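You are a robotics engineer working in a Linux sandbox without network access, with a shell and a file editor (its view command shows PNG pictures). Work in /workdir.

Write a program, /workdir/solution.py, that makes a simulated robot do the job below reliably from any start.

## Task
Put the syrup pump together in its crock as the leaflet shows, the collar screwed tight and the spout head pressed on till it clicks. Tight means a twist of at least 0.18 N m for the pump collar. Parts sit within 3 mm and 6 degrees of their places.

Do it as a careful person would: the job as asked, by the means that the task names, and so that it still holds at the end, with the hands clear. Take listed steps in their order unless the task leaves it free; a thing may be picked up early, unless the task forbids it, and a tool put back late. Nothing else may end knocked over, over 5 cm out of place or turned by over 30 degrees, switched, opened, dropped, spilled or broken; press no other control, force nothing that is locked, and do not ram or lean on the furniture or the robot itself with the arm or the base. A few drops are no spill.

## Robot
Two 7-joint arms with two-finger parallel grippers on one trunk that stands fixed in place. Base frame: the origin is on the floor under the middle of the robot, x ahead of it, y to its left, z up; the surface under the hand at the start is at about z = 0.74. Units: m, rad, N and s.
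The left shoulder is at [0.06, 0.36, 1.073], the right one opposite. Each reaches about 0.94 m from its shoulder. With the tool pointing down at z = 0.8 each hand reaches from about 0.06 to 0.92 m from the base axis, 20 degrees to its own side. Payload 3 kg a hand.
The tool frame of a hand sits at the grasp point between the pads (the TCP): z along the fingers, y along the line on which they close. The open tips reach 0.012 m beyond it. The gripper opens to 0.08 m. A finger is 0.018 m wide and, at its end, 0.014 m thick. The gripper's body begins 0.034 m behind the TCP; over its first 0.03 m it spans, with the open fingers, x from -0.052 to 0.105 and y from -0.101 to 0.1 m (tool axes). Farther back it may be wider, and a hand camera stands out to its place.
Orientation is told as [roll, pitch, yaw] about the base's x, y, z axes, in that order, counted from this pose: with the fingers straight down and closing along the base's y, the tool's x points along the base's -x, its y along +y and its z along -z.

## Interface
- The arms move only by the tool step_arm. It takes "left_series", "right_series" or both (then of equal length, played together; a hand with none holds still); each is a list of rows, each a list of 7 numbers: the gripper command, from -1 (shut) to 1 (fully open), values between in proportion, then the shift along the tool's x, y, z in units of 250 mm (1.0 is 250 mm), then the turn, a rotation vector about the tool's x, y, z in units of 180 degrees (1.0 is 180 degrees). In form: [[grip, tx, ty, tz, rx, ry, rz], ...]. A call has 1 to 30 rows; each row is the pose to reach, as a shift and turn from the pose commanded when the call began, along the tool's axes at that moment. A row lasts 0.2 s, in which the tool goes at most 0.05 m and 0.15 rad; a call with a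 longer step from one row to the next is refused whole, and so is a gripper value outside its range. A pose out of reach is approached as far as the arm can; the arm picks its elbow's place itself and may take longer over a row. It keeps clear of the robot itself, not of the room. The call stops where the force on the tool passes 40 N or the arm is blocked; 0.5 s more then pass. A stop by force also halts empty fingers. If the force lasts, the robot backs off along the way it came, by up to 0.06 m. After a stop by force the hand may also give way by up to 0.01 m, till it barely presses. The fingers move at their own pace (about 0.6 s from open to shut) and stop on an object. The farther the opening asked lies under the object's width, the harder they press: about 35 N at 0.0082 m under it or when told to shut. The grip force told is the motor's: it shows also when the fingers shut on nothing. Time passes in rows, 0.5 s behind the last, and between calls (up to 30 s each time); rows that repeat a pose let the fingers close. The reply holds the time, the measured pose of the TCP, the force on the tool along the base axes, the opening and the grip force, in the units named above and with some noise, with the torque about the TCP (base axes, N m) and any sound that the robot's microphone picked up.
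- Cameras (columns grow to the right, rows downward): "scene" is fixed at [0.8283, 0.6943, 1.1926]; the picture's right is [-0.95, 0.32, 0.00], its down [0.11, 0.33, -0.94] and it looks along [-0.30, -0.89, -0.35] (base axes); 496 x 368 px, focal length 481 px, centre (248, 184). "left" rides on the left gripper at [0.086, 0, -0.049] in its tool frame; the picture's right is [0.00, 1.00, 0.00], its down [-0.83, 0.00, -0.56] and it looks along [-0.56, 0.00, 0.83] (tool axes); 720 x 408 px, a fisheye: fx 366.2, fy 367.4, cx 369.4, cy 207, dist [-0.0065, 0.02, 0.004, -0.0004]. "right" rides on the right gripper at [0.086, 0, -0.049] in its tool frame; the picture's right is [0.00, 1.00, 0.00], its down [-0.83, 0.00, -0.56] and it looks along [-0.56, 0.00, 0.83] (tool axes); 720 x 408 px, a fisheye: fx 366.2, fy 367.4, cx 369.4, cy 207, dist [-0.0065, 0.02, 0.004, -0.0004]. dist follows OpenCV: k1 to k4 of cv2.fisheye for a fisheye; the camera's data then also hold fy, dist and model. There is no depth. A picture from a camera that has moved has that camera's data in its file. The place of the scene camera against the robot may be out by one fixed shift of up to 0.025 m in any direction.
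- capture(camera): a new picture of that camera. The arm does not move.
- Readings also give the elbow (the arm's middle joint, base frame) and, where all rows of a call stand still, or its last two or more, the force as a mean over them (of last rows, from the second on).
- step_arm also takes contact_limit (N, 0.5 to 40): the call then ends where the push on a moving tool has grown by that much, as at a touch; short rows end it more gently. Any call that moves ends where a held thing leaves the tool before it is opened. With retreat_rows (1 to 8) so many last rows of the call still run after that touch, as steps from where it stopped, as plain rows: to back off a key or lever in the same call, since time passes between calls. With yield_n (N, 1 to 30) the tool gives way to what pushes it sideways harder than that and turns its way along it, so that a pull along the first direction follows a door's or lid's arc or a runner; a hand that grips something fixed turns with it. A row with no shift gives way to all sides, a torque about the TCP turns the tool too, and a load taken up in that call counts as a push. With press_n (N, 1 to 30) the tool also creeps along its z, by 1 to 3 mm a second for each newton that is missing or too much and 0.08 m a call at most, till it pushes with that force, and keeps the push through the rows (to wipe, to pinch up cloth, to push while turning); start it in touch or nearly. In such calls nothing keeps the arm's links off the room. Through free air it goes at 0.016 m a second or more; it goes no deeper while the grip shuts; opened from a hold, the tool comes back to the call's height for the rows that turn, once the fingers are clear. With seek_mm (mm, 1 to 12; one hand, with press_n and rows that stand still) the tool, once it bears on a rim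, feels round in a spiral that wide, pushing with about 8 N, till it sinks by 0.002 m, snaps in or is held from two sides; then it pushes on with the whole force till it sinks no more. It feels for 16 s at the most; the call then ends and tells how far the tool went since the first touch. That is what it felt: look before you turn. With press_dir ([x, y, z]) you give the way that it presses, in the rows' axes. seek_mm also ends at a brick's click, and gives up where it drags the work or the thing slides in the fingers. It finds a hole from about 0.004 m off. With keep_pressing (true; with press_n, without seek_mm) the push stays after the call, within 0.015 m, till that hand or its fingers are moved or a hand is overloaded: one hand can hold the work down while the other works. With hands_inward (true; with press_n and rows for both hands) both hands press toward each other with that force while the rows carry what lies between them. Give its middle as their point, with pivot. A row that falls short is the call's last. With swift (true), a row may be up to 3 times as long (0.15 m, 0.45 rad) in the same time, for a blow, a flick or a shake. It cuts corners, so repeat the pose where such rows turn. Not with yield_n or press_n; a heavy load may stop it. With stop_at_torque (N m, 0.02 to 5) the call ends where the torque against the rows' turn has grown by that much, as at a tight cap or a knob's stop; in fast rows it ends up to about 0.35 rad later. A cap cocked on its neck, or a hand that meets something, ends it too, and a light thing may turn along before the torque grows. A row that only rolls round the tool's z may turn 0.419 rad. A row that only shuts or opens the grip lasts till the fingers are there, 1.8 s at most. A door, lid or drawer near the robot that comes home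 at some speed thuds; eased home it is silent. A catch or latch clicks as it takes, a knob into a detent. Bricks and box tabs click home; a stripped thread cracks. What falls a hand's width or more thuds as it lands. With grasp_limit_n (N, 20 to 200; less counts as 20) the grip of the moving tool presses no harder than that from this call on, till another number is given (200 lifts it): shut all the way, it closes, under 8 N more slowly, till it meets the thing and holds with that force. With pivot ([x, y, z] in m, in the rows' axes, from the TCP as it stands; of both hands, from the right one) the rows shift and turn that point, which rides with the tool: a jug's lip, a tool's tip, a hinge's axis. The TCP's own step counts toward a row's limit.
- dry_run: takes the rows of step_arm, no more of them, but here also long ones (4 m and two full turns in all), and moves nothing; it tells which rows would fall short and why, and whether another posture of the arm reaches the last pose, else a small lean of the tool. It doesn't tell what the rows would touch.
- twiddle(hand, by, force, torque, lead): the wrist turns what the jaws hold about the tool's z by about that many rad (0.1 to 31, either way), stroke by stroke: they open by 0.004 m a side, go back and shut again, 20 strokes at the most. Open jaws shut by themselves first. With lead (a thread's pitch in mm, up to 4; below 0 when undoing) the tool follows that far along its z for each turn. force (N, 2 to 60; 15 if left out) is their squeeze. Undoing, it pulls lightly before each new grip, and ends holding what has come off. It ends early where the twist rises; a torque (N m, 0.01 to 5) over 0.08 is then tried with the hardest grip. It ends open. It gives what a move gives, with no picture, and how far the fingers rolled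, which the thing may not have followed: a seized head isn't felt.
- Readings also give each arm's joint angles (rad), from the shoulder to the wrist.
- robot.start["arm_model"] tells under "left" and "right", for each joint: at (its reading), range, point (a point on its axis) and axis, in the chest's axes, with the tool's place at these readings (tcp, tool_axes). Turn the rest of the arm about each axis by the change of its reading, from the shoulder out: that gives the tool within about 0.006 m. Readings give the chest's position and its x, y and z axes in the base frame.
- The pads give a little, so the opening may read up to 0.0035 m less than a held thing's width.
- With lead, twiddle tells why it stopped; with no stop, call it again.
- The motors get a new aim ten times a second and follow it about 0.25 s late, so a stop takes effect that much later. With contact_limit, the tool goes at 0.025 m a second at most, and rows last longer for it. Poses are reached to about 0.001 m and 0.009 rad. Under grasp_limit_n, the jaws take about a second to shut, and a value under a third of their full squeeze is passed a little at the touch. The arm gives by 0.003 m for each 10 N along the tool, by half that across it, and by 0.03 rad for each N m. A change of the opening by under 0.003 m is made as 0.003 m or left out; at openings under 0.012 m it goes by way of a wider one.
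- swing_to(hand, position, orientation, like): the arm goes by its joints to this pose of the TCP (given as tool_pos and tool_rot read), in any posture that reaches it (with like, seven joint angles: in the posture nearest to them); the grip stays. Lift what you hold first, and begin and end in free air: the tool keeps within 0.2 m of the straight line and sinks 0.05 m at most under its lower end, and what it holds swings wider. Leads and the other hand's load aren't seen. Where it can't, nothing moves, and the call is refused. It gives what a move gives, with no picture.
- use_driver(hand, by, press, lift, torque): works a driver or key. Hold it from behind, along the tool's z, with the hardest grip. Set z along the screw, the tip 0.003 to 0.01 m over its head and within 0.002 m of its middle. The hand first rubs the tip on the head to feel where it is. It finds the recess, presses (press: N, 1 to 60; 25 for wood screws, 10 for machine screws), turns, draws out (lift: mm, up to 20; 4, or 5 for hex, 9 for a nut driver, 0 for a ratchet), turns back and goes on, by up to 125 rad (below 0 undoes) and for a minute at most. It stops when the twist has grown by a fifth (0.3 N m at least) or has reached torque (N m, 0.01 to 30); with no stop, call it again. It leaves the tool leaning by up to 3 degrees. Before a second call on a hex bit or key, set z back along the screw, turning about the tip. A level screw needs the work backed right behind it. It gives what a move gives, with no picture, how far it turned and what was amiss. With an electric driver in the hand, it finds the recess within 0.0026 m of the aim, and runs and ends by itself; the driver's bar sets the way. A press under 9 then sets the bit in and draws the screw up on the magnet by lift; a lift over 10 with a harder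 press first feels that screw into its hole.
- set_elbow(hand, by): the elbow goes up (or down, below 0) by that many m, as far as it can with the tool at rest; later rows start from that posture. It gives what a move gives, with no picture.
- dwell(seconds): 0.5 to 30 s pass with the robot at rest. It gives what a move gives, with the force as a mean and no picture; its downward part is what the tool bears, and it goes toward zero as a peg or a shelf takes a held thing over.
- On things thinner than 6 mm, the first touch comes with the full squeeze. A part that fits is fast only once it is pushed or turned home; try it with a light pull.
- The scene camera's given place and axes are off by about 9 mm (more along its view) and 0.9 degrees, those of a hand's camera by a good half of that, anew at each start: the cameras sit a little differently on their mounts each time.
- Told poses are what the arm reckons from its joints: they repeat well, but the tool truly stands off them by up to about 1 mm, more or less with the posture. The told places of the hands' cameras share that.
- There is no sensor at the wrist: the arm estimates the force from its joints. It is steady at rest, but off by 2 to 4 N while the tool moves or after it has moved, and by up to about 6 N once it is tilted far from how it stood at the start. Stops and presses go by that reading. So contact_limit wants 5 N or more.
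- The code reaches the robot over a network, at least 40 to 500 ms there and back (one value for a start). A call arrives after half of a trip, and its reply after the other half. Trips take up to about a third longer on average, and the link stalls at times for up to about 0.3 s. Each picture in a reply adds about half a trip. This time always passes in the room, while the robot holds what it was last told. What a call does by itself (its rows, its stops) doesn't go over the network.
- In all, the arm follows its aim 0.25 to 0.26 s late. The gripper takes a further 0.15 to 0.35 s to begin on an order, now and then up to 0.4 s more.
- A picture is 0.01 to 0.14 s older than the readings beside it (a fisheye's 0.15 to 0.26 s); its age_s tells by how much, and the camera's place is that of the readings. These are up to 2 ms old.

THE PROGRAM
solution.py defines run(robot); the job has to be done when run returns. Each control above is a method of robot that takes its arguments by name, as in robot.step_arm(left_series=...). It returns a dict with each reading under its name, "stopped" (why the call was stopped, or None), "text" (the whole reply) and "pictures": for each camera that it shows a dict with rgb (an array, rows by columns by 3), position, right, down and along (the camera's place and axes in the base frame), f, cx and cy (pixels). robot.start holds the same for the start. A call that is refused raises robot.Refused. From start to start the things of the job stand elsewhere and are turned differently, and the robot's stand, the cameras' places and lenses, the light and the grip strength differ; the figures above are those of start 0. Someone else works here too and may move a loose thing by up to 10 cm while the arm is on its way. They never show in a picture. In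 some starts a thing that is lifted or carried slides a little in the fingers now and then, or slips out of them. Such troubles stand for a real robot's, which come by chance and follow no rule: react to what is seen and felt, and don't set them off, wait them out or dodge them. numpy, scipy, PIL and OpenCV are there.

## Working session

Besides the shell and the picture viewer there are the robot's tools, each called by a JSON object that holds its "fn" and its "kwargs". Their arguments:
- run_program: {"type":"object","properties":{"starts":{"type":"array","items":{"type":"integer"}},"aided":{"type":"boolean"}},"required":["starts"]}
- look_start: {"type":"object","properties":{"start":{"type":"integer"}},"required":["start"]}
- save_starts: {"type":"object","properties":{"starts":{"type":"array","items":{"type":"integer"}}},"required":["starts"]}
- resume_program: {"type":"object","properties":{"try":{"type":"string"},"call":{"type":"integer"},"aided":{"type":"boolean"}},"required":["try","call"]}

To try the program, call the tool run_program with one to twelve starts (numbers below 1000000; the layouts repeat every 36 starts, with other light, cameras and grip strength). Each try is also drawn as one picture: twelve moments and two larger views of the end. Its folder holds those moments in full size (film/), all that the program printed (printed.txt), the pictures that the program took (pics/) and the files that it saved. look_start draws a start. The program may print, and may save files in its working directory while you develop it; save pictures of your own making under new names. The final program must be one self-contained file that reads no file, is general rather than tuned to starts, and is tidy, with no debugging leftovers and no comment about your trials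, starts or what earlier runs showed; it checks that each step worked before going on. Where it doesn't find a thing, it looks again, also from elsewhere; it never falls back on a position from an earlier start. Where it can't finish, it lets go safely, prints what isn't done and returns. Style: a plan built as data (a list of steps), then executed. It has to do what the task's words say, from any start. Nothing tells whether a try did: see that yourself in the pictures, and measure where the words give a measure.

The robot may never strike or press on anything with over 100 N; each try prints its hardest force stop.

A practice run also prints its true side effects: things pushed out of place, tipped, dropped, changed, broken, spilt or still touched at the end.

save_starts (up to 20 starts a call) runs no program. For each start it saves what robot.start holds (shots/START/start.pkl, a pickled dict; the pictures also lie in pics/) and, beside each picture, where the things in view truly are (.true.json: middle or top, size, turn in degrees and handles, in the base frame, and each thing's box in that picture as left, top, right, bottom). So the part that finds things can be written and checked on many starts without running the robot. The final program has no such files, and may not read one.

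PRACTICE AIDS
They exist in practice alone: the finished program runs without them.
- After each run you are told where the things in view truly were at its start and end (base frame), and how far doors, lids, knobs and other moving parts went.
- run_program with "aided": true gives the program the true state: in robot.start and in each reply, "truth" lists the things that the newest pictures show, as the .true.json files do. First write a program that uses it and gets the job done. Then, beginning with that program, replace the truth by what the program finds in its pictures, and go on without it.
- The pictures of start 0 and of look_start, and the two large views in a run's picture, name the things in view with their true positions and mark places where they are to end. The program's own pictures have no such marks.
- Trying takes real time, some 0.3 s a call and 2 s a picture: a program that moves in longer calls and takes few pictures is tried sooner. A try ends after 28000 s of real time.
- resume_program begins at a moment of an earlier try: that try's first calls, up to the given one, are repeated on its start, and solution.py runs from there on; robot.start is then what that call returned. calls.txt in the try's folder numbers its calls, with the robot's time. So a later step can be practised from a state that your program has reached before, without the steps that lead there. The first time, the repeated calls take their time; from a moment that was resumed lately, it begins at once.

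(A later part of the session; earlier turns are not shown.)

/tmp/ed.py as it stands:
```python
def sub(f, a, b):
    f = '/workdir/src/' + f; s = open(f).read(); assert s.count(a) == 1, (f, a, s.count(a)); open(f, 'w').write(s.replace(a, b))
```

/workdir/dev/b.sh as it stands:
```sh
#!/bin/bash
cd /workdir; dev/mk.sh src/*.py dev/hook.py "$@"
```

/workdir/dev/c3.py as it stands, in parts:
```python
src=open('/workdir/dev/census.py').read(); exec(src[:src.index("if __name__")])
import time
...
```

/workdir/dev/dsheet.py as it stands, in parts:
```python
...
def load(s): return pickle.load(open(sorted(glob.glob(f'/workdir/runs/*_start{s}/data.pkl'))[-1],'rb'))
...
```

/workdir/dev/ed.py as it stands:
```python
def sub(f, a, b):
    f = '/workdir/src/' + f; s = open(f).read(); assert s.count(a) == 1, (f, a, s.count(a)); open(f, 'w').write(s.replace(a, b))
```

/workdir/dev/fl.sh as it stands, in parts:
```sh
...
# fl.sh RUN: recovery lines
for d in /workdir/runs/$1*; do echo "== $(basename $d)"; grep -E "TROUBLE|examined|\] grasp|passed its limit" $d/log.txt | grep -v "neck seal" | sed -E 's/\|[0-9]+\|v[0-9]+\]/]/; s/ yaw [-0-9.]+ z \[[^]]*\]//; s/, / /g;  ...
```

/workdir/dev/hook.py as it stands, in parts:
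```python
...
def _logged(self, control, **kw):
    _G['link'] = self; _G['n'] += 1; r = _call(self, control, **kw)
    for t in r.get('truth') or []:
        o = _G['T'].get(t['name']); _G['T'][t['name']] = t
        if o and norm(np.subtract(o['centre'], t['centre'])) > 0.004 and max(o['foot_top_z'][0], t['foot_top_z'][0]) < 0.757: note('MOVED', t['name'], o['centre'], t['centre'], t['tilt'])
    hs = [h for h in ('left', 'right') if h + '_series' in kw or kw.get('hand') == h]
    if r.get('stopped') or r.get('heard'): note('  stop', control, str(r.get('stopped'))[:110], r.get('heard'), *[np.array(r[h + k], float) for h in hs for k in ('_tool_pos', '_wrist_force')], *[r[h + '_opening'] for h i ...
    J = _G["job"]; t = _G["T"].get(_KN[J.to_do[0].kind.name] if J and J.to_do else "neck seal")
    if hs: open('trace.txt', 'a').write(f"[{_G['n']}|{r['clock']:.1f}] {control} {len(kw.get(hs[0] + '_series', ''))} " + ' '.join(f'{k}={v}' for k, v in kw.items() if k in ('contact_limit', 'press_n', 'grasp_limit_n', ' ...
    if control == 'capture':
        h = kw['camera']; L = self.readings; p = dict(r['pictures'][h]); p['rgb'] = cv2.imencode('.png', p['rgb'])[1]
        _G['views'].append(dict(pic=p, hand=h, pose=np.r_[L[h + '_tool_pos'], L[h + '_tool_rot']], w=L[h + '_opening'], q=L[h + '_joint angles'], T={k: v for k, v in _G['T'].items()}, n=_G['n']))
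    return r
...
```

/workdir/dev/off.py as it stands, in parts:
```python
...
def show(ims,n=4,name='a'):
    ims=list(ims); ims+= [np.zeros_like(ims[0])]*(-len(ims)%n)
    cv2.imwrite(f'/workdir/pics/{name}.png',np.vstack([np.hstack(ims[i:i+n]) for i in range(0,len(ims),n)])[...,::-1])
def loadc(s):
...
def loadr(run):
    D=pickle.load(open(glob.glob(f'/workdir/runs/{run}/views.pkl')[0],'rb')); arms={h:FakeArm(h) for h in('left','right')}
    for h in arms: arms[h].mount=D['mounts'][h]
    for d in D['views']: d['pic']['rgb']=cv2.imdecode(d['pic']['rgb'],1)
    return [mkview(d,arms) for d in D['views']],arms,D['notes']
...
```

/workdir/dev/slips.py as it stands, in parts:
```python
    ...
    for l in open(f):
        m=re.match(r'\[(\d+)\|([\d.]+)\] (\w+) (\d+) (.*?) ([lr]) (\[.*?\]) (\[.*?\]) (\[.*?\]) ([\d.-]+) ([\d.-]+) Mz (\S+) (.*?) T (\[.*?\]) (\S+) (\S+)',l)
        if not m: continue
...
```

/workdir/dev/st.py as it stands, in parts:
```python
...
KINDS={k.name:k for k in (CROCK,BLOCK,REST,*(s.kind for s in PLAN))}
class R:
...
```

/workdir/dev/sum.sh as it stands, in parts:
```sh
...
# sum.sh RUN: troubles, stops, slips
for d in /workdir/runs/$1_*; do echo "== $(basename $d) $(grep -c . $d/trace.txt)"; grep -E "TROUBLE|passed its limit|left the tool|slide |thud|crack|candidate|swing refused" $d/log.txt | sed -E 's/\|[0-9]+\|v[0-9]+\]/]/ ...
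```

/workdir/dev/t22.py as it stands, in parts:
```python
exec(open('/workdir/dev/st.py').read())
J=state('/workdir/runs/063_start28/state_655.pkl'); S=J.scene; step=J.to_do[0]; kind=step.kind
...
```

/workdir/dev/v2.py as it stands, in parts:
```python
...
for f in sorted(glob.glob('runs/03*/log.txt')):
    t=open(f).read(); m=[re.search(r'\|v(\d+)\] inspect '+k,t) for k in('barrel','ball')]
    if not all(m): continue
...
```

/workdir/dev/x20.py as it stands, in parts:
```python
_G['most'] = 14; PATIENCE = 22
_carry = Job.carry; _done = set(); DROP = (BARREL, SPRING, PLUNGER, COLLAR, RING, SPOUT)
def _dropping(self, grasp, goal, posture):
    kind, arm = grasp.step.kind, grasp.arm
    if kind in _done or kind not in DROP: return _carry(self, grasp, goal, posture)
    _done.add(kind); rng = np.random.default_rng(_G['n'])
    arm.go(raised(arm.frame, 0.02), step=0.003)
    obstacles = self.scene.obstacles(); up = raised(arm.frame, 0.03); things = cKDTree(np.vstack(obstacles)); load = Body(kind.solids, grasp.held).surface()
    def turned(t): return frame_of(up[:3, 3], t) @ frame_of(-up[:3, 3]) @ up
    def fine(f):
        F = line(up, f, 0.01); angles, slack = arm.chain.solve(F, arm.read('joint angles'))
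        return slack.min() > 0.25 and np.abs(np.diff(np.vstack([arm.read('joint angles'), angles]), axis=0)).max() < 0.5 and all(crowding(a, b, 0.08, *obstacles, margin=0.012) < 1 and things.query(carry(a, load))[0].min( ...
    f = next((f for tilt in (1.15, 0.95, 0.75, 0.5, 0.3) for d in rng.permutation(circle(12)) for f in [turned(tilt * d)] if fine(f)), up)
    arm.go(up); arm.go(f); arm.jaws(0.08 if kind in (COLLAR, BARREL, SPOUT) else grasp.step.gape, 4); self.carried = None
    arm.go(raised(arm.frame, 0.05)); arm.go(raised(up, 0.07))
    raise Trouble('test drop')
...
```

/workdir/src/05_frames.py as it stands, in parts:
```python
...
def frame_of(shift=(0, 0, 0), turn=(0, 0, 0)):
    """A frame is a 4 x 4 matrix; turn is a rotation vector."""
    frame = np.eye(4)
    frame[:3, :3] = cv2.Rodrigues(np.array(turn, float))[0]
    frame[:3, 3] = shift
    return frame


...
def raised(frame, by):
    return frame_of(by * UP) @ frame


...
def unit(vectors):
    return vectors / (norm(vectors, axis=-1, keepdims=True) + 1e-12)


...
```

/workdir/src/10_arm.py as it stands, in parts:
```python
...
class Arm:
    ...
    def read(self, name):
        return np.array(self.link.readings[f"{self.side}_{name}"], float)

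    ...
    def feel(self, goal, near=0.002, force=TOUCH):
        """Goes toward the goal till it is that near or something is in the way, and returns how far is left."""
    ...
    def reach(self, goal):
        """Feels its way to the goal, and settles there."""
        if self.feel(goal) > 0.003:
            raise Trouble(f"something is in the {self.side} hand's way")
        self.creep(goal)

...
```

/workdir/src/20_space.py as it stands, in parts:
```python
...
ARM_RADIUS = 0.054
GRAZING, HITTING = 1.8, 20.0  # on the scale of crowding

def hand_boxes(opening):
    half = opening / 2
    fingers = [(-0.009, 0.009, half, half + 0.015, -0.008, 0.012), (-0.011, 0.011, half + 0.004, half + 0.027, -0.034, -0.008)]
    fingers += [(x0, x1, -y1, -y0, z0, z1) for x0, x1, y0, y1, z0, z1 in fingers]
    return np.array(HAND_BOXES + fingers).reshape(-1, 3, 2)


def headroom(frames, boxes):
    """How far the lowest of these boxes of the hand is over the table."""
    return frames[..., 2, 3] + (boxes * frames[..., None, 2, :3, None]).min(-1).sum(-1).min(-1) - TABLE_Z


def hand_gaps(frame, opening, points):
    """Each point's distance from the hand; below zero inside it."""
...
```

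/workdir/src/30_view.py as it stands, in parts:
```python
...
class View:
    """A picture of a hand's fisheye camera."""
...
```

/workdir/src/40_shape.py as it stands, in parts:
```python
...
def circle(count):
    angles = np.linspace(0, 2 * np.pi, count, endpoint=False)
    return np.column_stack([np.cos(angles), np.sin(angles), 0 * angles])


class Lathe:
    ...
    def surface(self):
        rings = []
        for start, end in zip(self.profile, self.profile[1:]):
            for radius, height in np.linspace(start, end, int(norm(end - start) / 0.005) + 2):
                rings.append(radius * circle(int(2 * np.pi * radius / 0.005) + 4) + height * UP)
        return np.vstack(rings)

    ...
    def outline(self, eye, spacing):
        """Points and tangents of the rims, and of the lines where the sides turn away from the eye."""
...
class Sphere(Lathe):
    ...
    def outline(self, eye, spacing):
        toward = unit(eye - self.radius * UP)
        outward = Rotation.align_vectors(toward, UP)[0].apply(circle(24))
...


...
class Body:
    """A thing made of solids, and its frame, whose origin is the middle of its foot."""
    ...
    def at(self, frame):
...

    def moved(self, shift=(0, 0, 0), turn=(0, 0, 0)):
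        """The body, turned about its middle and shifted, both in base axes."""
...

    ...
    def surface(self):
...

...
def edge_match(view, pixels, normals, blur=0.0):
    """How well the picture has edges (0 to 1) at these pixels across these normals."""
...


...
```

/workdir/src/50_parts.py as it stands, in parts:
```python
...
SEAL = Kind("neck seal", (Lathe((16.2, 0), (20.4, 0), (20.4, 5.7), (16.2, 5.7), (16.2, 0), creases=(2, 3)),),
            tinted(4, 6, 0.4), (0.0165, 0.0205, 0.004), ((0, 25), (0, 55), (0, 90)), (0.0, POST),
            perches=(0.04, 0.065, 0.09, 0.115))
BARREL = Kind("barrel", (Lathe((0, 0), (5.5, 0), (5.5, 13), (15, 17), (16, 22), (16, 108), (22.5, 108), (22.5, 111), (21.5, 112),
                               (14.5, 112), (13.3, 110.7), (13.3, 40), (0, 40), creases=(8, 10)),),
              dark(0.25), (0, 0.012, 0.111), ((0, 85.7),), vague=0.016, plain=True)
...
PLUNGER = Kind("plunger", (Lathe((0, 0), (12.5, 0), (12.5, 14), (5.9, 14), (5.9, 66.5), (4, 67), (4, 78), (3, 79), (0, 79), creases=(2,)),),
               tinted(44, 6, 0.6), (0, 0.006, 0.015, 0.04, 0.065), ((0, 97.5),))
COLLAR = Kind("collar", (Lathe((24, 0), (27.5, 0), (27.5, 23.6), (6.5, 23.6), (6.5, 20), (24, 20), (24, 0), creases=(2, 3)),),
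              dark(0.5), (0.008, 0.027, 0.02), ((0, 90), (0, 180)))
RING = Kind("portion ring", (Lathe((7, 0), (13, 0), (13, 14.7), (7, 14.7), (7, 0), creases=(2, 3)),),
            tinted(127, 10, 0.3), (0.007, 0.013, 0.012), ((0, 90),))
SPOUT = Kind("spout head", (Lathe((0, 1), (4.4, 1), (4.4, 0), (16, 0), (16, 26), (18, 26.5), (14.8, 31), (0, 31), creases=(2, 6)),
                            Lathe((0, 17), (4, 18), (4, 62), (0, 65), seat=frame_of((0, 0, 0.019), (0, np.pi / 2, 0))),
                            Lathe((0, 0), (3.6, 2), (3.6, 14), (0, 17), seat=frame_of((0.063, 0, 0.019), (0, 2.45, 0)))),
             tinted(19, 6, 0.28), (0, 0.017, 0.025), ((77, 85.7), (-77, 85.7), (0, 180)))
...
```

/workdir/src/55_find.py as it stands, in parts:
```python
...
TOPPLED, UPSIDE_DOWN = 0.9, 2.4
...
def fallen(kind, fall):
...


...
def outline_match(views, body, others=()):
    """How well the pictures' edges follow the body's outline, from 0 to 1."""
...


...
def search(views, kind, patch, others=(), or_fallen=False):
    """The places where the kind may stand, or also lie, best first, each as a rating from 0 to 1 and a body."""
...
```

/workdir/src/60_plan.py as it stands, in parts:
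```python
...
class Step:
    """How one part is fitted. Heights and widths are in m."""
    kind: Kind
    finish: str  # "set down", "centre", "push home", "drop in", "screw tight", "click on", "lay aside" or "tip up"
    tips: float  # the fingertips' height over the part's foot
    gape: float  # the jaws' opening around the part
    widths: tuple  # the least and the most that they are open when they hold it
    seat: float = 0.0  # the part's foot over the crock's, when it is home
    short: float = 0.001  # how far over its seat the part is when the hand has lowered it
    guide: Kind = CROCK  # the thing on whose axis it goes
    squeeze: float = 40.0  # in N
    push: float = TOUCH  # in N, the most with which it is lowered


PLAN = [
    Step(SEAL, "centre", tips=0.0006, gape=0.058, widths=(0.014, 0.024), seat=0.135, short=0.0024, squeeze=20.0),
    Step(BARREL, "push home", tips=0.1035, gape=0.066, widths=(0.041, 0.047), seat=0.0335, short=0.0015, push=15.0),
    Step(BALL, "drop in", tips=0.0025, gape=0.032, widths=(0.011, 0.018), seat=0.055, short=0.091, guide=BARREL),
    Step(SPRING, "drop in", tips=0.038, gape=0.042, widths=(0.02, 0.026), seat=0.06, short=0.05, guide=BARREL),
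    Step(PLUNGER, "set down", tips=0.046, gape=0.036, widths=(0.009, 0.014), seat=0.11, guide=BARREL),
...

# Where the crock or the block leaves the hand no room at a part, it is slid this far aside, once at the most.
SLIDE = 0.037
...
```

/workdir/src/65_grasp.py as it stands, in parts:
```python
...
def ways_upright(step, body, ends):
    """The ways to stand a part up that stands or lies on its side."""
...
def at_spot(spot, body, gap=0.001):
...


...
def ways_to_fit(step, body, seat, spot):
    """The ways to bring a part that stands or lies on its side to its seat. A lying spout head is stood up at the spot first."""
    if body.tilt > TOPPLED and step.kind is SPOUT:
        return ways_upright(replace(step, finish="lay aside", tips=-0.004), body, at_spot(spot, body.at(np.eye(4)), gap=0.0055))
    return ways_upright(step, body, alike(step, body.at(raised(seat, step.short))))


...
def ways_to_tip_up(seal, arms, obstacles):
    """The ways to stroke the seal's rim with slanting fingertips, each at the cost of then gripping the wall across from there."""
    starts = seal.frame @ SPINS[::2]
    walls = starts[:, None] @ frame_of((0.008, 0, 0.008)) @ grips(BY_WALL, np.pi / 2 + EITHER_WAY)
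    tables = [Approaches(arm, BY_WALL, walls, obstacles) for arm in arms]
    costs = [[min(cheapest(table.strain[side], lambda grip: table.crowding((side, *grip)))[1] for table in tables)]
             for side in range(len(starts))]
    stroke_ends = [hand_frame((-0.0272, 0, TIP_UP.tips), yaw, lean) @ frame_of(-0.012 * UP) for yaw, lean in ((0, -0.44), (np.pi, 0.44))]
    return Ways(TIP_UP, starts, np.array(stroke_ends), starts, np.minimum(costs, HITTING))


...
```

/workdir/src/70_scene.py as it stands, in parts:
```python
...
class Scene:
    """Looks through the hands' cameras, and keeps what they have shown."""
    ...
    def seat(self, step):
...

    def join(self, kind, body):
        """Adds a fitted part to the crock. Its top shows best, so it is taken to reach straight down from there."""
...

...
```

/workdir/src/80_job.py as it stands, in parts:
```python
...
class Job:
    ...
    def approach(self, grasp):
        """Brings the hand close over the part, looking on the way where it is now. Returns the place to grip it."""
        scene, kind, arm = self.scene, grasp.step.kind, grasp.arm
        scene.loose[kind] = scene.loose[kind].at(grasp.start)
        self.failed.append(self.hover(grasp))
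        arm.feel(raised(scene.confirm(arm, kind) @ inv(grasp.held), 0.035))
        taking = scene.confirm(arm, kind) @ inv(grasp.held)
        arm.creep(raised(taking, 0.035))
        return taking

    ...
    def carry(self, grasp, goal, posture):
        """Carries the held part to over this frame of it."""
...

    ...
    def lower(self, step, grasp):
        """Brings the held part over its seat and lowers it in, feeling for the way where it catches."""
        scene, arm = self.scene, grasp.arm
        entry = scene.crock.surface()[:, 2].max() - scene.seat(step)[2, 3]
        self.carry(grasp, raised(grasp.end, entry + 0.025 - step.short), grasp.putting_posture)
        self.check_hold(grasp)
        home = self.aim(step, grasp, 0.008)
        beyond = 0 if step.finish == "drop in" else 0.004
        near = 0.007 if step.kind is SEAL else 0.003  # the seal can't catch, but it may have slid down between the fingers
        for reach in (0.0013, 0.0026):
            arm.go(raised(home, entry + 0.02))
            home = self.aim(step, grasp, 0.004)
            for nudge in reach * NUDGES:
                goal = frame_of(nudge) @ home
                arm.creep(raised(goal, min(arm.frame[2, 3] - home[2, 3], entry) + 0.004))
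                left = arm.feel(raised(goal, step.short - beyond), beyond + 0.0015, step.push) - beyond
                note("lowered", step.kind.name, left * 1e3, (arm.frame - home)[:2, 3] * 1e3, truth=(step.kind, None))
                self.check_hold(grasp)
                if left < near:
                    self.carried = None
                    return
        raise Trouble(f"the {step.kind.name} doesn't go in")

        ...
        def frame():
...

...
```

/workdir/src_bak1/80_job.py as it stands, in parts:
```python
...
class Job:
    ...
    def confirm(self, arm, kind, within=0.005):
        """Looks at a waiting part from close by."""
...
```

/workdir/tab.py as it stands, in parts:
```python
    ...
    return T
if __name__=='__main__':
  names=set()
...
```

```bash
cd /workdir; sed -n 141,220p src/40_shape.py; grep -E "in hand|held plunger|lowered plunger" runs/081_start136/log.txt | awk -F'[][|]' '$2>=1003 && $2<=1300' | sed -E 's/ yaw [-0-9.]+ z \[[^]]*\]//' | cut -c1-130 | awk '!/lowered/ || c++<4'
```

```text
    def outline(self, view, others=()):
        """The visible outline: points in the body's frame, their pixels, and the normals there in the picture."""
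        eye = view.frame[:3, 3]
        points, tangents = self.contour(eye, 3 * norm(eye - self.foot) / view.focal[0])
        placed = carry(self.frame, points)
        pixels = view.project(placed)
        along = unit(view.project(carry(self.frame, points + 1e-4 * tangents)) - pixels)
        seen = view.shows(pixels)
        for body in (self, *others):
            seen[seen] = ~body.hides(placed[seen], eye)
        return points[seen], pixels[seen], along[seen, ::-1] * [1, -1]


def edge_match(view, pixels, normals, blur=0.0):
    """How well the picture has edges (0 to 1) at these pixels across these normals."""
    edges = cv2.GaussianBlur(view.edges, (0, 0), blur) if blur else view.edges
    return (sample(edges, pixels) * doubled(normals)).sum(-1)


def nearest_edges(view, pixels, normals, reach):
    """How far along each normal the best edge within reach lies, in pixels, and how clear it is (0 to 1)."""
    steps = np.arange(-reach - 1, reach + 1.1, 0.5)
    sideways = normals[:, None, None, ::-1] * [-1, 1] * np.array([-1, 0, 1])[:, None]
    colours = sample(view.smooth, pixels[:, None, None] + steps[:, None, None] * normals[:, None, None] + sideways).mean(2)
    slope = norm(colours[:, 2:] - colours[:, :-2], axis=2)
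    before, here, after = slope[:, :-2], slope[:, 1:-1], slope[:, 2:]
    clear = here ** 2 / (here ** 2 + (4 * view.grain) ** 2) * ((here >= before) & (here > after))
    best = (clear * np.sqrt(here) / (1 + 2 * (steps[2:-2] / reach) ** 2)).argmax(1)
    pick = np.arange(len(pixels)), best
    bend = np.minimum(before[pick] - 2 * here[pick] + after[pick], -1e-6)
    return steps[2:-2][best] + np.clip(0.25 * (before[pick] - after[pick]) / bend, -0.5, 0.5), clear[pick]


def fit_edges(views, arrange, spread, reaches, others=()):
    """Finds the numbers for which the outline lies on the pictures' edges.

    arrange(numbers) returns the body and may also set a camera's mount; spread tells how far from zero each number
    is likely to be. Returns the body and the share of its outline that has an edge.
    """
    numbers, share = np.zeros(len(spread)), 0.0
    for reach in reaches:
        body = arrange(numbers * spread)
        marks, weights = [], []
        for view in views:
            points, pixels, normals = body.outline(view, others)
            offsets, clear = nearest_edges(view, pixels, normals, reach)
            marks.append((view, points, pixels + offsets[:, None] * normals, normals))
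            weights.append(clear)
        weights = np.concatenate(weights)
        if len(weights) < 8:
            return body, 0.0

        def misses(trial):
            frame = arrange(trial * spread).frame
            return np.concatenate([((view.project(carry(frame, points)) - found) * normals).sum(1) for view, points, found, normals in marks])

        miss = misses(numbers)
        slopes = np.column_stack([(misses(numbers + 1e-3 * one) - miss) * 1e3 for one in np.eye(len(spread))])
        change = np.zeros(len(spread))
        for scale in np.geomspace(reach, max(reach / 5, 0.4), 6):
            trust = weights / (1 + ((miss + slopes @ change) / scale) ** 2) ** 2
            change = -np.linalg.solve(slopes.T * trust @ slopes + np.eye(len(spread)), slopes.T * trust @ miss + numbers)
        numbers = numbers + change
        share = float(np.mean(weights * (np.abs(miss + slopes @ change) < 1.0)))
    return arrange(numbers * spread), share


def slide_to_edges(views, body, ways, within, others=()):
    """Tries shifts of the body along these ways, up to within m, and returns it at the one that suits the edges best."""
    pixel = min(norm(view.frame[:3, 3] - body.foot) / view.focal[0] for view in views)
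    step = max(pixel, within / 16)
    steps = np.arange(-within, within + step / 2, step)
    shifts = np.stack(np.meshgrid(*[steps] * len(ways)), -1).reshape(-1, len(ways))
    total = np.zeros(len(shifts))
    for view in views:
        points, pixels, normals = body.outline(view, others)
        placed = carry(body.frame, points)
        moves = np.stack([(view.project(placed + 1e-3 * way) - pixels) * 1e3 for way in ways])
        total += edge_match(view, pixels + np.tensordot(shifts, moves, 1), normals, 0.5 * step / pixel).sum(1)
    return body.moved(shifts[total.argmax()] @ ways)
[1028|1882|v174] in hand 0.408 [0.0, -0.1, 0.1] [0.0, -0.0, 0.0] 0.4505 [0.1, -0.0, 0.9]
[1028|1882|v174] held plunger || T [0.671, 0.033, 0.95] tilt 8 err [2.0, 2.0, 0.8]
[1031|1884|v175] in hand 0.3795 [-0.0, -0.1, 0.1] [0.0, -0.0, 0.0] 0.4197 [0.1, 0.0, 0.9]
[1031|1884|v175] held plunger || T [0.671, 0.034, 0.944] tilt 8 err [2.4, 2.1, 1.4]
[1036|1890|v175] lowered plunger 34.51 [0.6, 1.0] || T [0.672, 0.035, 0.924] tilt 8
[1042|1897|v175] lowered plunger 34.51 [1.4, 0.9] || T [0.673, 0.034, 0.924] tilt 8
[1048|1903|v175] lowered plunger 34.7 [-0.3, 0.6] || T [0.672, 0.034, 0.924] tilt 8
[1054|1910|v175] lowered plunger 34.92 [0.5, -0.5] || T [0.673, 0.033, 0.924] tilt 8
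[1076|1933|v176] in hand 0.2892 [0.0, 0.0, -0.0] [-0.0, 0.0, -0.0] 0.3143 [-0.1, -0.1, 0.3]
[1076|1933|v176] held plunger || T [0.672, 0.033, 0.944] tilt 8 err [2.7, 2.2, 1.6]
[1244|2205|v200] in hand 0.3004 [0.2, -0.1, -0.2] [0.1, 0.0, 0.1] 0.3667 [0.1, -0.2, -4.7]
[1244|2205|v200] held plunger || T [0.672, 0.035, 0.945] tilt 2 err [0.8, 0.1, 4.7]
[1247|2208|v201] in hand 0.3801 [0.0, -0.2, 0.1] [0.0, -0.0, 0.1] 0.4728 [0.2, -0.2, -4.7]
[1247|2208|v201] held plunger || T [0.673, 0.035, 0.941] tilt 2 err [0.9, 0.4, 4.7]
[1290|2258|v202] in hand 0.369 [-0.2, 0.4, -0.2] [-0.1, 0.1, -0.1] 0.5978 [-0.2, 0.5, -4.0]
[1290|2258|v202] held plunger || T [0.674, 0.036, 0.941] tilt 2 err [0.8, 0.1, 0.4]
```

```bash
cd /workdir; cat src/30_view.py | sed -n 1,109p
```

```text
# ---------------------------------------------------------------- pictures


def sample(image, pixels):
    """The image's values at pixels of any array shape; zero outside it."""
    flat = pixels.reshape(-1, 2).astype(np.float32)
    padded = np.pad(flat, ((0, -len(flat) % 256 or 256), (0, 0))).reshape(-1, 256, 2)
    values = cv2.remap(image, padded, None, cv2.INTER_LINEAR)
    return values.reshape(-1, *image.shape[2:])[:len(flat)].reshape(pixels.shape[:-1] + image.shape[2:])


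def slopes_of(image):
    return np.array([cv2.Sobel(image, cv2.CV_32F, k, 1 - k, scale=1 / 8) for k in (1, 0)])


def doubled(normals):
    """The cosine and sine of twice each normal's angle, which are the same for either side of an edge."""
    return np.stack([normals[..., 0] ** 2 - normals[..., 1] ** 2, 2 * normals[..., 0] * normals[..., 1]], -1)


def edges_of(image, faint):
    """At each pixel of a colour image the edge's strength (0 to 1) times its doubled normal."""
    slopes = np.moveaxis(slopes_of(image), 0, -1)
    return doubled(slopes).sum(2) / ((slopes ** 2).sum((2, 3)) + faint ** 2)[..., None]


class View:
    """A picture of a hand's fisheye camera."""

    def __init__(self, picture, arm):
        self.arm = arm
        self.hand = arm.frame
        self.told = frame_with(picture["position"], [picture[axis] for axis in ("right", "down", "along")])
        self.focal = np.array([picture["f"], picture["fy"]])
        self.middle = np.array([picture["cx"], picture["cy"]])
        self.bend = [*picture["dist"][::-1], 1.0]
        self.rgb = picture["rgb"]
        self.open = np.zeros(self.rgb.shape[:2], np.uint8)
        self.open[4:-4, 4:-4] = 1
        for box in hand_boxes(arm.opening)[len(HAND_BOXES):]:
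            corners = np.stack(np.meshgrid(*[np.linspace(low - 0.001, high + 0.001, 3) for low, high in box]), -1)
            self.cover(carry(self.hand, corners.reshape(-1, 3)))

    @property
    def frame(self):
        return self.told @ self.arm.mount

    def lens(self, points):
        """Pixels of points given in the camera's frame."""
        across = np.hypot(points[..., 0], points[..., 1]) + 1e-12
        angle = np.arctan2(across, points[..., 2])
        return points[..., :2] * (angle * np.polyval(self.bend, angle ** 2) / across)[..., None] * self.focal + self.middle

    def project(self, points):
        return self.lens(carry(inv(self.frame), points))

    def cover(self, points):
        """Marks the hull of these points as hidden."""
        cv2.fillConvexPoly(self.open, cv2.convexHull(self.project(points).round().astype(np.int32)), 0)

    def without(self, bodies):
        """The same view with these bodies hidden."""
        rest = copy(self)
        rest.open = self.open.copy()
        for body in bodies:
            rest.cover(body.surface())
        rest.open = cv2.erode(rest.open, None, iterations=2)
        return rest

    def shows(self, pixels):
        return sample(self.open, pixels) > 0

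    @cached_property
    def smooth(self):
        return cv2.GaussianBlur(self.rgb.astype(np.float32), (0, 0), 0.7)

    @cached_property
    def grain(self):
        """The colour gradient, per pixel, that noise alone makes."""
        return float(np.percentile(norm(np.gradient(self.smooth, axis=1), axis=2), 50)) + 0.3

    @cached_property
    def edges(self):
        return edges_of(self.smooth, 4 * self.grain) * self.open[..., None]

    @cached_property
    def colours(self):
        """Hue, saturation and value, with the table as white."""
        pale = self.smooth[::4, ::4].reshape(-1, 3)
        pale = pale[pale.min(1) >= min(0.7, np.percentile(pale.min(1) / (pale.max(1) + 1), 80)) * pale.max(1)]
        pale = pale[pale[:, 1] >= np.median(pale[:, 1])] + 1
        white = np.median(pale / pale[:, 1:2], axis=0) * np.median(pale[:, 1])
        return cv2.cvtColor(self.smooth / white, cv2.COLOR_RGB2HSV)


class Patch:
    """A square of the table, cut into cells."""

    def __init__(self, middle, half, cell):
        self.cell, self.count = cell, 6 * int(np.ceil(half / cell / 3))
        fine = (np.arange(self.count) - (self.count - 1) / 2) * cell
        self.points, self.coarse = (
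            np.stack([*np.meshgrid(middle[0] + steps, middle[1] + steps), np.full((len(steps),) * 2, TABLE_Z)], -1)
            for steps in (fine, fine.reshape(-1, 6).mean(1)))

    def seen_in(self, view, image, height):
        """The image as it falls on the cells at this height over the table, and which cells the view shows."""
        pixels = cv2.resize(view.project(self.coarse + height * UP).astype(np.float32), (self.count,) * 2)
        return cv2.remap(image, pixels, None, cv2.INTER_LINEAR), cv2.remap(view.open, pixels, None, cv2.INTER_NEAREST)
```

```bash
cd /workdir; cat > dev/p2.py <<'E'
exec(open('/workdir/dev/st.py').read())
import re,ast
def views_of(run):
    D=pickle.load(open(f'/workdir/runs/{run}/views.pkl','rb')); J=Job(R()); arms={a.side:a for a in J.scene.arms}
    for h in arms: arms[h].mount=D['mounts'][h]
    def mk(i):
        d=D['views'][i]; h=d['hand']; a=arms[h]; p=dict(d['pic']); p['rgb']=cv2.imdecode(p['rgb'],1); J.link.readings.update({h+'_tool_pos':d['pose'][:3],h+'_tool_rot':d['pose'][3:],h+'_opening':d['w']}); return View(p,a)
    return mk,D
def cases(run,name):
    mk,D=views_of(run); L=D['notes']; out=[]; k=KINDS[name]
    for a,b in zip(L,L[1:]):
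        if '] in hand' in a and f'held {name}' in b:
            v=mk(int(re.search(r'\|v(\d+)\]',b)[1])); T=np.array(ast.literal_eval(re.search(r'T (\[.*?\])',b)[1])); err=np.array(ast.literal_eval(re.search(r'err (\[.*?\])',b)[1]))/1e3; tilt=int(re.search(r'tilt (\d+)',b)[1])
            body=Body(k.solids,np.eye(4)); body=body.moved(T+err-body.middle*(k is not SPOUT)); out.append((v,body,T,tilt))
    return out
def overlay(view,bodies,size=300):
    Ps=[b.outline(view)[1] for b in bodies]; P=np.vstack(Ps); c=(P.min(0)+P.max(0))/2; z=size/(np.ptp(P,axis=0).max()+40)
    M=np.array([[-z,0,size/2+z*c[0]],[0,-z,size/2+z*c[1]]]); im=cv2.warpAffine(view.rgb,M,(size,size),flags=cv2.INTER_CUBIC)
    for P,col in zip(Ps,((255,0,255),(0,255,0))):
        for p in (P@M[:,:2].T+M[:,2])[::2]: cv2.circle(im,(int(p[0]*16),int(p[1]*16)),12,col,-1,cv2.LINE_AA,4)
    return im
def show(ims,n=4,name='a'):
    ims=list(ims); ims+= [np.zeros_like(ims[0])]*(-len(ims)%n)
    cv2.imwrite(f'/workdir/pics/{name}.png',np.vstack([np.hstack(ims[i:i+n]) for i in range(0,len(ims),n)])[...,::-1])
def swung(view,body,a):
    ax=unit(body.top-body.foot); p=body.foot+ax*min((view.hand[:3,3]-body.foot)@ax-0.003,norm(body.top-body.foot)-0.002)
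    return body.at(frame_of(p,a*view.hand[:3,1])@frame_of(-p)@body.frame)
if __name__=='__main__':
  ims=[]
  for run,name,pick in (('081_start142','barrel',[0,2]),('081_start141','barrel',[0]),('081_start139','barrel',[0]),('081_start136','barrel',[0,2]),('081_start137','barrel',[0]),('081_start136','plunger',[0,3]),('081_start137','plunger',[0])):
    C=cases(run,name)
    for i in pick:
        v,b,T,tilt=C[i]; A=np.arange(-1.7,1.7,0.02); B=[swung(v,b,a) for a in A]
        sc=np.array([edge_match(v,*x.outline(v)[1:],blur=1.5).sum() for x in B]); sh=np.array([outline_match([v],x) for x in B]); j=sc.argmax(); t=np.argmin([norm(x.middle-T) for x in B])
        print(run,name,i,'tilt',tilt,'true',round(np.degrees(A[t])),'sum',round(np.degrees(A[j])),sc[j].round(),'at true',sc[max(t-2,0):t+3].max().round(),'at 0',sc[85].round(),'mean',round(np.degrees(A[sh.argmax()])),sh.max().round(2))
        ims.append(overlay(v,[b,B[j]]))
  show(ims,5)
E
python3 dev/p2.py
```

```text
081_start142 barrel 0 tilt 39 true 38 sum -33 55.0 at true 46.0 at 0 19.0 mean -33 0.77
081_start142 barrel 2 tilt 83 true 83 sum 84 48.0 at true 48.0 at 0 -6.0 mean -83 0.33
081_start141 barrel 0 tilt 58 true -55 sum -49 46.0 at true 31.0 at 0 -4.0 mean -86 0.3
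081_start139 barrel 0 tilt 50 true -48 sum -61 52.0 at true 30.0 at 0 1.0 mean -62 0.24
081_start136 barrel 0 tilt 30 true -29 sum -39 72.0 at true 62.0 at 0 -17.0 mean -39 0.35
081_start136 barrel 2 tilt 5 true 6 sum 5 90.0 at true 90.0 at 0 88.0 mean 2 0.69
081_start137 barrel 0 tilt 3 true -3 sum -3 118.0 at true 118.0 at 0 105.0 mean 0 0.52
081_start136 plunger 0 tilt 8 true -9 sum -3 79.0 at true 76.0 at 0 70.0 mean -8 0.46
081_start136 plunger 3 tilt 2 true -1 sum 3 62.0 at true 59.0 at 0 57.0 mean 3 0.36
081_start137 plunger 0 tilt 0 true -3 sum -3 69.0 at true 69.0 at 0 66.0 mean 2 0.48
```

View /workdir/pics/a.png

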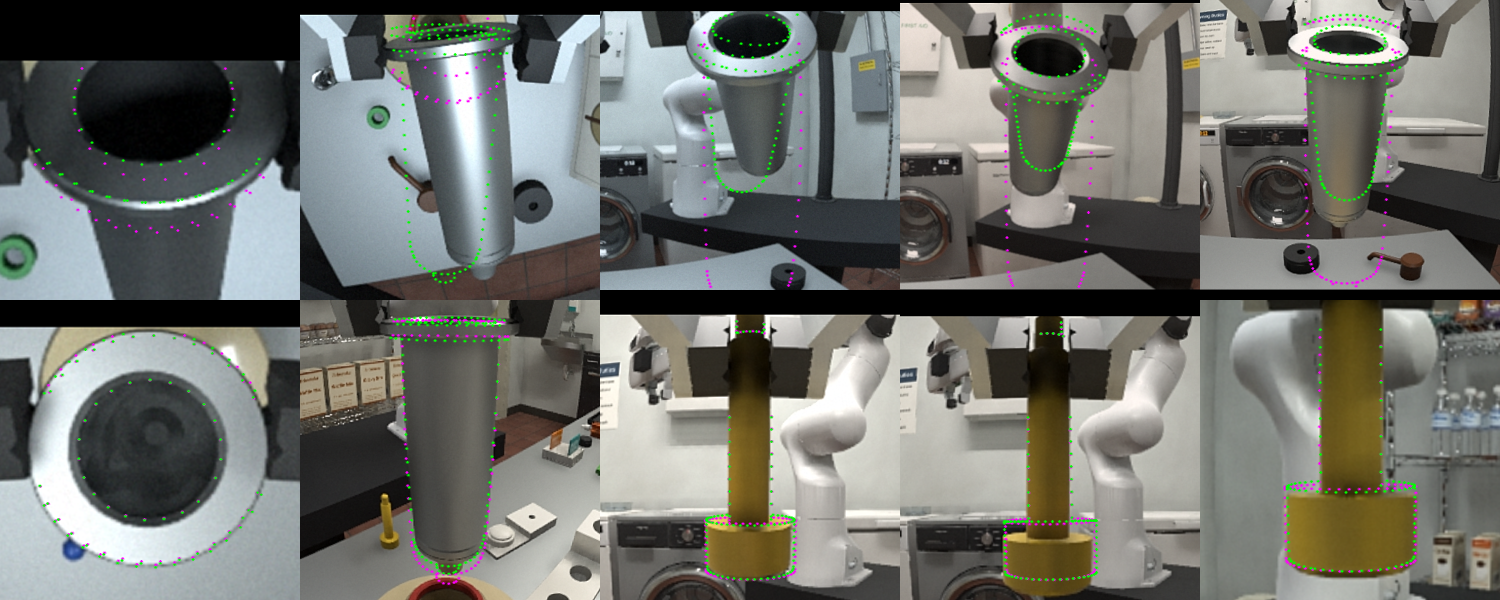

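```bash
cd /workdir; g(){ sed -E 's/\|[0-9]+\|v([0-9]+)\]/ v\1]/; s/, / /g; s/\.0\b//g; s/0\.([0-9]{3})/.\1/g; s/ yaw [-0-9.]+ z \[[^]]*\]//; s/[0-9.]+e-[0-9]+/0/g; s/stop step_arm stopped in row/r/; s/the force on the tool passed its limit at/F/; s/\(the readings[a-z ]*//' | cut -c1-140; }; echo 139; awk -F'[][|]' '$2>=625 && $2<=1250' runs/081_start139/log.txt | grep -E "examined|\] grasp|passed its|MOVED|confirm" | grep -v TROUBLE | g | head -24; echo 141;  awk -F'[][|]' '$2>=270 && $2<=547' runs/081_start141/log.txt | grep -E "examined|candidate|MOVED" | g;  echo 138;  awk -F'[][|]' '$2>=270 && $2<=700' runs/081_start138/log.txt | grep -E "examined|candidate|MOVED" | g | head; awk -F'[][|]' '$2>=1018 && $2<=1026' runs/081_start136/trace.txt | sed -E 's/.*\] ([0-9.]+) ([0-9.]+) Mz.* T /\1 \2 /' | tr '\n' ';'
```

```text
139
[637 v96] MOVED pump barrel [.565 -.036 .762] [.561 -.044 .758] 86
[728 v116] examined barrel .5755 [.5615 -.0443 .7585] 85.7 || T [.561 -.044 .758] tilt 86
[738 v118] grasp barrel lay aside right 20.89 15.4 40.11 40.11
[742 v118]   r 25 (right hand): F 40 N None [.5605 -.0441 .8614] [-0.7 -0.1 0.6] .0664
[834 v138] examined barrel .5774 [.5615 -.0443 .7585] 85.7 || T [.561 -.044 .758] tilt 86
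[844 v140] grasp barrel lay aside right 20.45 14.96 40.11 40.11
[848 v140]   r 25 (right hand): F 40 N None [.5617 -.0444 .862] [1.5 -1 0] .0664
[940 v160] examined barrel .5851 [.5614 -.0443 .7585] 85.7 || T [.561 -.044 .758] tilt 86
[950 v162] grasp barrel lay aside right 20.67 15.18 40.11 40.11
[954 v162]   r 25 (right hand): F 40 N None [.5609 -.0444 .8616] [-1.6 -0.2 -1.3] .0664
[1046 v182] examined barrel .5869 [.5615 -.0443 .7585] 85.7 || T [.561 -.044 .758] tilt 86
[1056 v184] grasp barrel lay aside right 18.97 13.48 40.11 40.11
[1062 v185] confirm barrel .4949 [.5084 -.0241 .7543] || T [.561 -.044 .758] tilt 86 err [-0.5 -0.1 0.5]
[1065 v186] confirm barrel .4781 [.5083 -.0243 .7543] || T [.561 -.044 .758] tilt 86 err [-0.5 -0.3 0.5]
[1066 v186]   r 3 (right hand): F 49 N None [.5612 -.0428 .8589] [-0.6 -0.3 -0.7] .0664
[1158 v206] examined barrel .5689 [.5615 -.0443 .7585] 85.7 || T [.561 -.044 .758] tilt 86
[1168 v208] grasp barrel lay aside left 25.05 16.96 34.38 34.38
[1175 v209] confirm barrel .7799 [.5088 -.0245 .7543] || T [.561 -.044 .758] tilt 86 err [-0 -0.4 0.5]
[1178 v210] confirm barrel .7922 [.5092 -.0244 .7543] || T [.561 -.044 .758] tilt 86 err [0.4 -0.2 0.5]
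[1179 v210]   r 4 (left hand): F 56 N None [.5628 -.0434 .8588] [-1.2 -0.5 0.4] .0664
141
[370 v64] candidate barrel .5853 [.7157 -.0222 .7585] 85.7 || T [.716 -.022 .758] tilt 86
[390 v68] examined barrel .6466 [.7159 -.0223 .7585] 85.7 || T [.716 -.022 .758] tilt 86
[417 v72] MOVED pump barrel [.716 -.021 .758] [.716 -.022 .778] 86
[423 v72] MOVED pump barrel [.426 -.101 0.76] [.422 -.105 .759] 86
[445 v76] examined barrel .2751 [.4235 -.111 .7585] 85.7 || T [.422 -.105 .759] tilt 86
[517 v92] candidate barrel .6961 [.4222 -.1055 .7585] 85.7 || T [.422 -.105 .759] tilt 86
[537 v96] examined barrel .6712 [.4226 -.1057 .7585] 85.7 || T [.422 -.105 .759] tilt 86
138
[301 v48] MOVED pump barrel [.994 .098 .759] [1.104 0.13 .759] 86
[373 v64] candidate barrel .4825 [1.1004 .1317 .7585] 85.7 || T [1.106 .131 .759] tilt 86
[373 v64] candidate barrel .1424 [.7757 .1465 .7585] 85.7 || T [1.106 .131 .759] tilt 86
[393 v68] examined barrel .3832 [1.0988 .1303 .7585] 85.7 || T [1.106 .131 .759] tilt 86
[413 v72] examined barrel .2697 [.6845 .0467 .7585] 85.7 || T [1.106 .131 .759] tilt 86
[463 v84] candidate barrel .1281 [.7733 .1477 .7585] 85.7 || T [1.106 .131 .759] tilt 86
[483 v88] examined barrel .1586 [.7003 .0641 .7585] 85.7 || T [1.106 .131 .759] tilt 86
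[554 v104] candidate barrel .5108 [1.1015 .1299 .7585] 85.7 || T [1.106 .131 .759] tilt 86
[554 v104] candidate barrel .1529 [.7771 .1492 .7585] 85.7 || T [1.106 .131 .759] tilt 86
[574 v108] examined barrel .355 [1.1014 .1273 .7585] 85.7 || T [1.106 .131 .759] tilt 86
0.0356 0.1 [0.465, 0.073, 0.749] 97 -32.0;0.0356 0.0 [0.465, 0.073, 0.749] 97 -32.0;0.011 33.8 [0.465, 0.073, 0.749] 97 -32.0;0.011 34.5 [0.465, 0.073, 0.749] 97 -32.0;0.011 34.2 [0.465, 0.073, 0.769] 97 -32.0;0.011 34.1 [0.671, 0.033, 0.95] 8 -100.0;0.011 33.6 [0.671, 0.033, 0.95] 8 -100.0;
```

```bash
cd /workdir; grep -h "\] grasp" runs/07[5-9]*/log.txt runs/080*/log.txt | awk '{print $(NF-2)}' | sort -g | tail -8 | tr '\n' ' '; python3 - <<'E'
exec(open('dev/ed.py').read())
sub('65_grasp.py','''    """The ways to bring a part that stands or lies on its side to its seat. A lying spout head is stood up at the spot first."""
    if body.tilt > TOPPLED and step.kind is SPOUT:
        return ways_upright(replace(step, finish="lay aside", tips=-0.004), body, at_spot(spot, body.at(np.eye(4)), gap=0.0055))
''','''    """The ways to bring a part that stands or lies on its side to its seat, or to stand it up at the spot first."""
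    step = LYING.get(step.kind, step) if body.tilt > TOPPLED else step
    if step.finish == "lay aside":
        return ways_upright(step, body, at_spot(spot, body.at(np.eye(4)), gap=step.short))
''')
sub('60_plan.py','''    short: float = 0.001  # how far over its seat the part is when the hand has lowered it
''','''    short: float = 0.001  # how far over its seat the part is when the hand has lowered it
    play: float = 0.003  # how much sooner than that it may come to a stop
''')
sub('60_plan.py','seat=0.135, short=0.0024, squeeze=20.0)','seat=0.135, short=0.0024, play=0.007, squeeze=20.0)')
sub('60_plan.py','''# Where the crock or the block''','''# These parts are taken in another way if they lie on their sides, as they would swing round between the fingers.
LYING = {step.kind: step for step in (
    Step(BARREL, "drop in", tips=0.07, gape=0.066, widths=(0.028, 0.035), short=0.046, play=0.012, push=15.0),
    Step(PLUNGER, "lay aside", tips=0.036, gape=0.044, widths=(0.009, 0.014)),
    Step(SPOUT, "lay aside", tips=-0.004, gape=0.056, widths=(0.03, 0.038), short=0.0055),
)}

# Where the crock or the block''')
sub('80_job.py','''        scene, arm = self.scene, grasp.arm
        entry = scene.crock.surface()[:, 2].max() - scene.seat(step)[2, 3]
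        self.carry(grasp, raised(grasp.end, entry + 0.025 - step.short), grasp.putting_posture)''','''        scene, arm, how = self.scene, grasp.arm, grasp.step
        entry = scene.crock.surface()[:, 2].max() - scene.seat(step)[2, 3]
        self.carry(grasp, raised(grasp.end, entry + 0.025 - how.short), grasp.putting_posture)''')
sub('80_job.py','''        beyond = 0 if step.finish == "drop in" else 0.004
        near = 0.007 if step.kind is SEAL else 0.003  # the seal can't catch, but it may have slid down between the fingers
''','''        beyond = 0 if how.finish == "drop in" else 0.004
''')
sub('80_job.py','raised(goal, step.short - beyond), beyond + 0.0015, step.push)','raised(goal, how.short - beyond), beyond + 0.0015, how.push)')
sub('80_job.py','if left < near:','if left < how.play:')
sub('80_job.py','arm.feel(raised(scene.confirm(arm, kind) @ inv(grasp.held), 0.035))','arm.reach(raised(scene.confirm(arm, kind) @ inv(grasp.held), 0.035))')
E
cat > /tmp/p3.py <<'E'
src=open('/workdir/dev/census.py').read(); exec(src[:src.index("if __name__")])
for kind,T in ((BARREL,(0.05,0.06,0.066,0.07,0.074)),(PLUNGER,(0.024,0.03,0.036,0.046))):
  for tips in T:
    st=replace(LYING[kind],tips=tips); b=fallen(kind,kind.falls[0]); w=ways_upright(st,b,np.eye(4)[None]); surf=Body(kind.solids,np.eye(4)).surface(); o={}
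    for g,c in zip(w.grips,w.costs):
        gap=hand_gaps(g,st.widths[0]+0.004,surf[np.abs(surf[:,2]-tips-0.014)>0.016]).min(); h=headroom(b.frame@g,hand_boxes(st.gape)); h2=headroom(raised(g,.741),hand_boxes(st.gape))
        lean=round(np.degrees(np.arccos(-g[2,2]))*np.sign(g[2,0]))
        if hand_gaps(g,st.gape,surf).min()>0.002 and h>0.0005 and lean not in o: o[lean]=f'{lean}:l{c/150*1e3:.0f} g{gap*1e3:.1f} h{h2*1e3:.0f}'
    print(kind.name,tips,' | '.join(o.values()))
E
python3 /tmp/p3.py
```

```text
0.7423 0.8024 0.895 1.148 1.153 1.535 2.032 3.621 barrel 0.05 63:l0 g4.8 h37 | 57:l2 g3.9 h44 | 52:l4 g2.3 h51 | -52:l10 g2.8 h19
barrel 0.06 63:l4 g2.9 h47 | 57:l8 g3.5 h54
barrel 0.066 63:l4 g3.3 h53 | 52:l6 g2.4 h67 | 57:l6 g3.6 h60 | -52:l6 g2.4 h35 | 46:l8 g3.0 h68 | -46:l8 g3.0 h46 | -40:l8 g2.1 h56 | -34:l10 g2.2 h67
barrel 0.07 57:l2 g2.3 h64 | 63:l2 g3.3 h57 | 52:l4 g2.3 h71 | -52:l4 g2.3 h39 | -46:l4 g1.3 h49 | -40:l4 g0.1 h60 | -34:l4 g-0.8 h71 | -29:l4 g-0.8 h71 | 46:l6 g1.5 h71 | -23:l8 g-0.8 h72
barrel 0.074 52:l0 g-0.8 h74 | 57:l0 g1.1 h67 | 63:l0 g2.1 h61 | -52:l0 g-0.8 h42 | -46:l0 g-0.8 h53 | -40:l0 g-2.1 h64 | -34:l0 g-2.1 h75 | -29:l2 g-2.1 h75 | 46:l6 g0.6 h75 | -23:l8 g-0.8 h76
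plunger 0.024 -52:l6 g4.7 h-8 | 63:l8 g4.3 h10 | -46:l8 g5.0 h2
plunger 0.03 63:l8 g5.5 h16 | -52:l8 g5.8 h-3 | -46:l8 g6.0 h8
plunger 0.036 -52:l8 g2.8 h3 | -46:l8 g3.3 h14 | 63:l10 g2.7 h21
plunger 0.046 63:l10 g3.0 h31 | -52:l10 g3.7 h13 | -46:l10 g4.6 h24
```

```bash
cd /workdir; python3 - <<'E'
exec(open('dev/ed.py').read())
sub('60_plan.py','tips=0.07, gape=0.066, widths=(0.028, 0.035), short=0.046','tips=0.067, gape=0.066, widths=(0.028, 0.035), short=0.048')
sub('20_space.py','GRAZING, HITTING = 1.8, 20.0','GRAZING, HITTING = 1.8, 9.0')
sub('65_grasp.py','np.minimum(costs, HITTING))','np.minimum(costs, 2 * HITTING))')
E
(OMP_NUM_THREADS=1 python3 dev/c3.py 3 10 barrel > /tmp/a.txt 2>&1 &  OMP_NUM_THREADS=1 python3 dev/c3.py 4 8 plunger > /tmp/b.txt 2>&1; wait); cat /tmp/a.txt /tmp/b.txt | sed -E 's/\(0, [0-9.]+\) //'
sed -e 's/DROP = (BARREL, SPRING, PLUNGER, COLLAR, RING, SPOUT)/DROP = (BARREL, PLUNGER)/; s/(1.15, 0.95, 0.75, 0.5, 0.3)/((0.25,) if kind is BARREL else (0.7, 0.5))/; s/_G\[.most.\] = 14/_G["most"] = 6/' dev/x20.py > dev/x21.py; cat >> dev/x21.py <<'E'
PLAN[5:] = []
_survey = Scene.survey
Scene.survey = lambda self, kinds, views: _survey(self, kinds + [COLLAR, RING, SPOUT], views)
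E
dev/b.sh dev/x21.py
```

```text
29 barrel [0.22 0.25]: [dro l c4.5 cr0.1 57,-29]  10s
3 barrel [0.82 0.32]: [dro l c2.7 cr0.0 -23,63]  9s
23 barrel [0.91 0.16]: NONE FAIL 10s
21 barrel [0.39 0.36]: [dro l c5.1 cr0.1 51,-34]  9s
8 barrel [0.92 0.19]: [dro l c23.2 cr20.4 -28,57] FAIL 4s
16 barrel [ 0.46 -0.01]: [dro r c2.7 cr0.0 40,-46]  8s
21 barrel [0.4  0.27]: [dro l c5.0 cr0.6 -23,63]  13s
22 barrel [0.58 0.21]: [dro l c2.8 cr0.0 40,-46]  10s
32 barrel [0.43 0.59]: [dro l c2.7 cr0.2 34,-52]  5s
15 barrel [0.84 0.05]: [lay l c83.2 cr76.2 34,34] FAIL 10s
26 plunger [ 0.71 -0.13]: [lay r c12.3 cr6.2 0,0] [lay r c4.0 cr0.2 46,-52] [set r c0.6 cr0.0 0,0]  31s
33 plunger [ 0.5  -0.03]: [lay r c7.1 cr0.8 -11,-11] [lay r c4.1 cr0.2 46,-52] [set l c0.6 cr0.0 0,0]  34s
20 plunger [0.41 0.03]: [lay r c4.5 cr1.1 -34,63] [set r c0.6 cr0.0 0,0]  16s
33 plunger [0.49 0.02]: [lay l c4.5 cr0.2 46,-52] [set l c0.6 cr0.0 0,0]  17s
30 plunger [0.79 0.4 ]: [lay l c4.6 cr0.2 46,-52] [set l c0.7 cr0.0 0,0]  11s
18 plunger [ 0.76 -0.16]: [lay r c10.2 cr3.8 6,6] [lay r c4.3 cr0.2 46,-52] [set r c0.6 cr0.0 0,0]  27s
13 plunger [0.61 0.15]: [lay r c4.9 cr0.2 46,-52] [set l c0.7 cr0.0 0,0]  10s
7 plunger [0.67 0.14]: [lay l c6.8 cr0.7 -6,-6] [lay l c4.0 cr0.2 46,-52] [set l c0.7 cr0.0 11,11]  28s
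```

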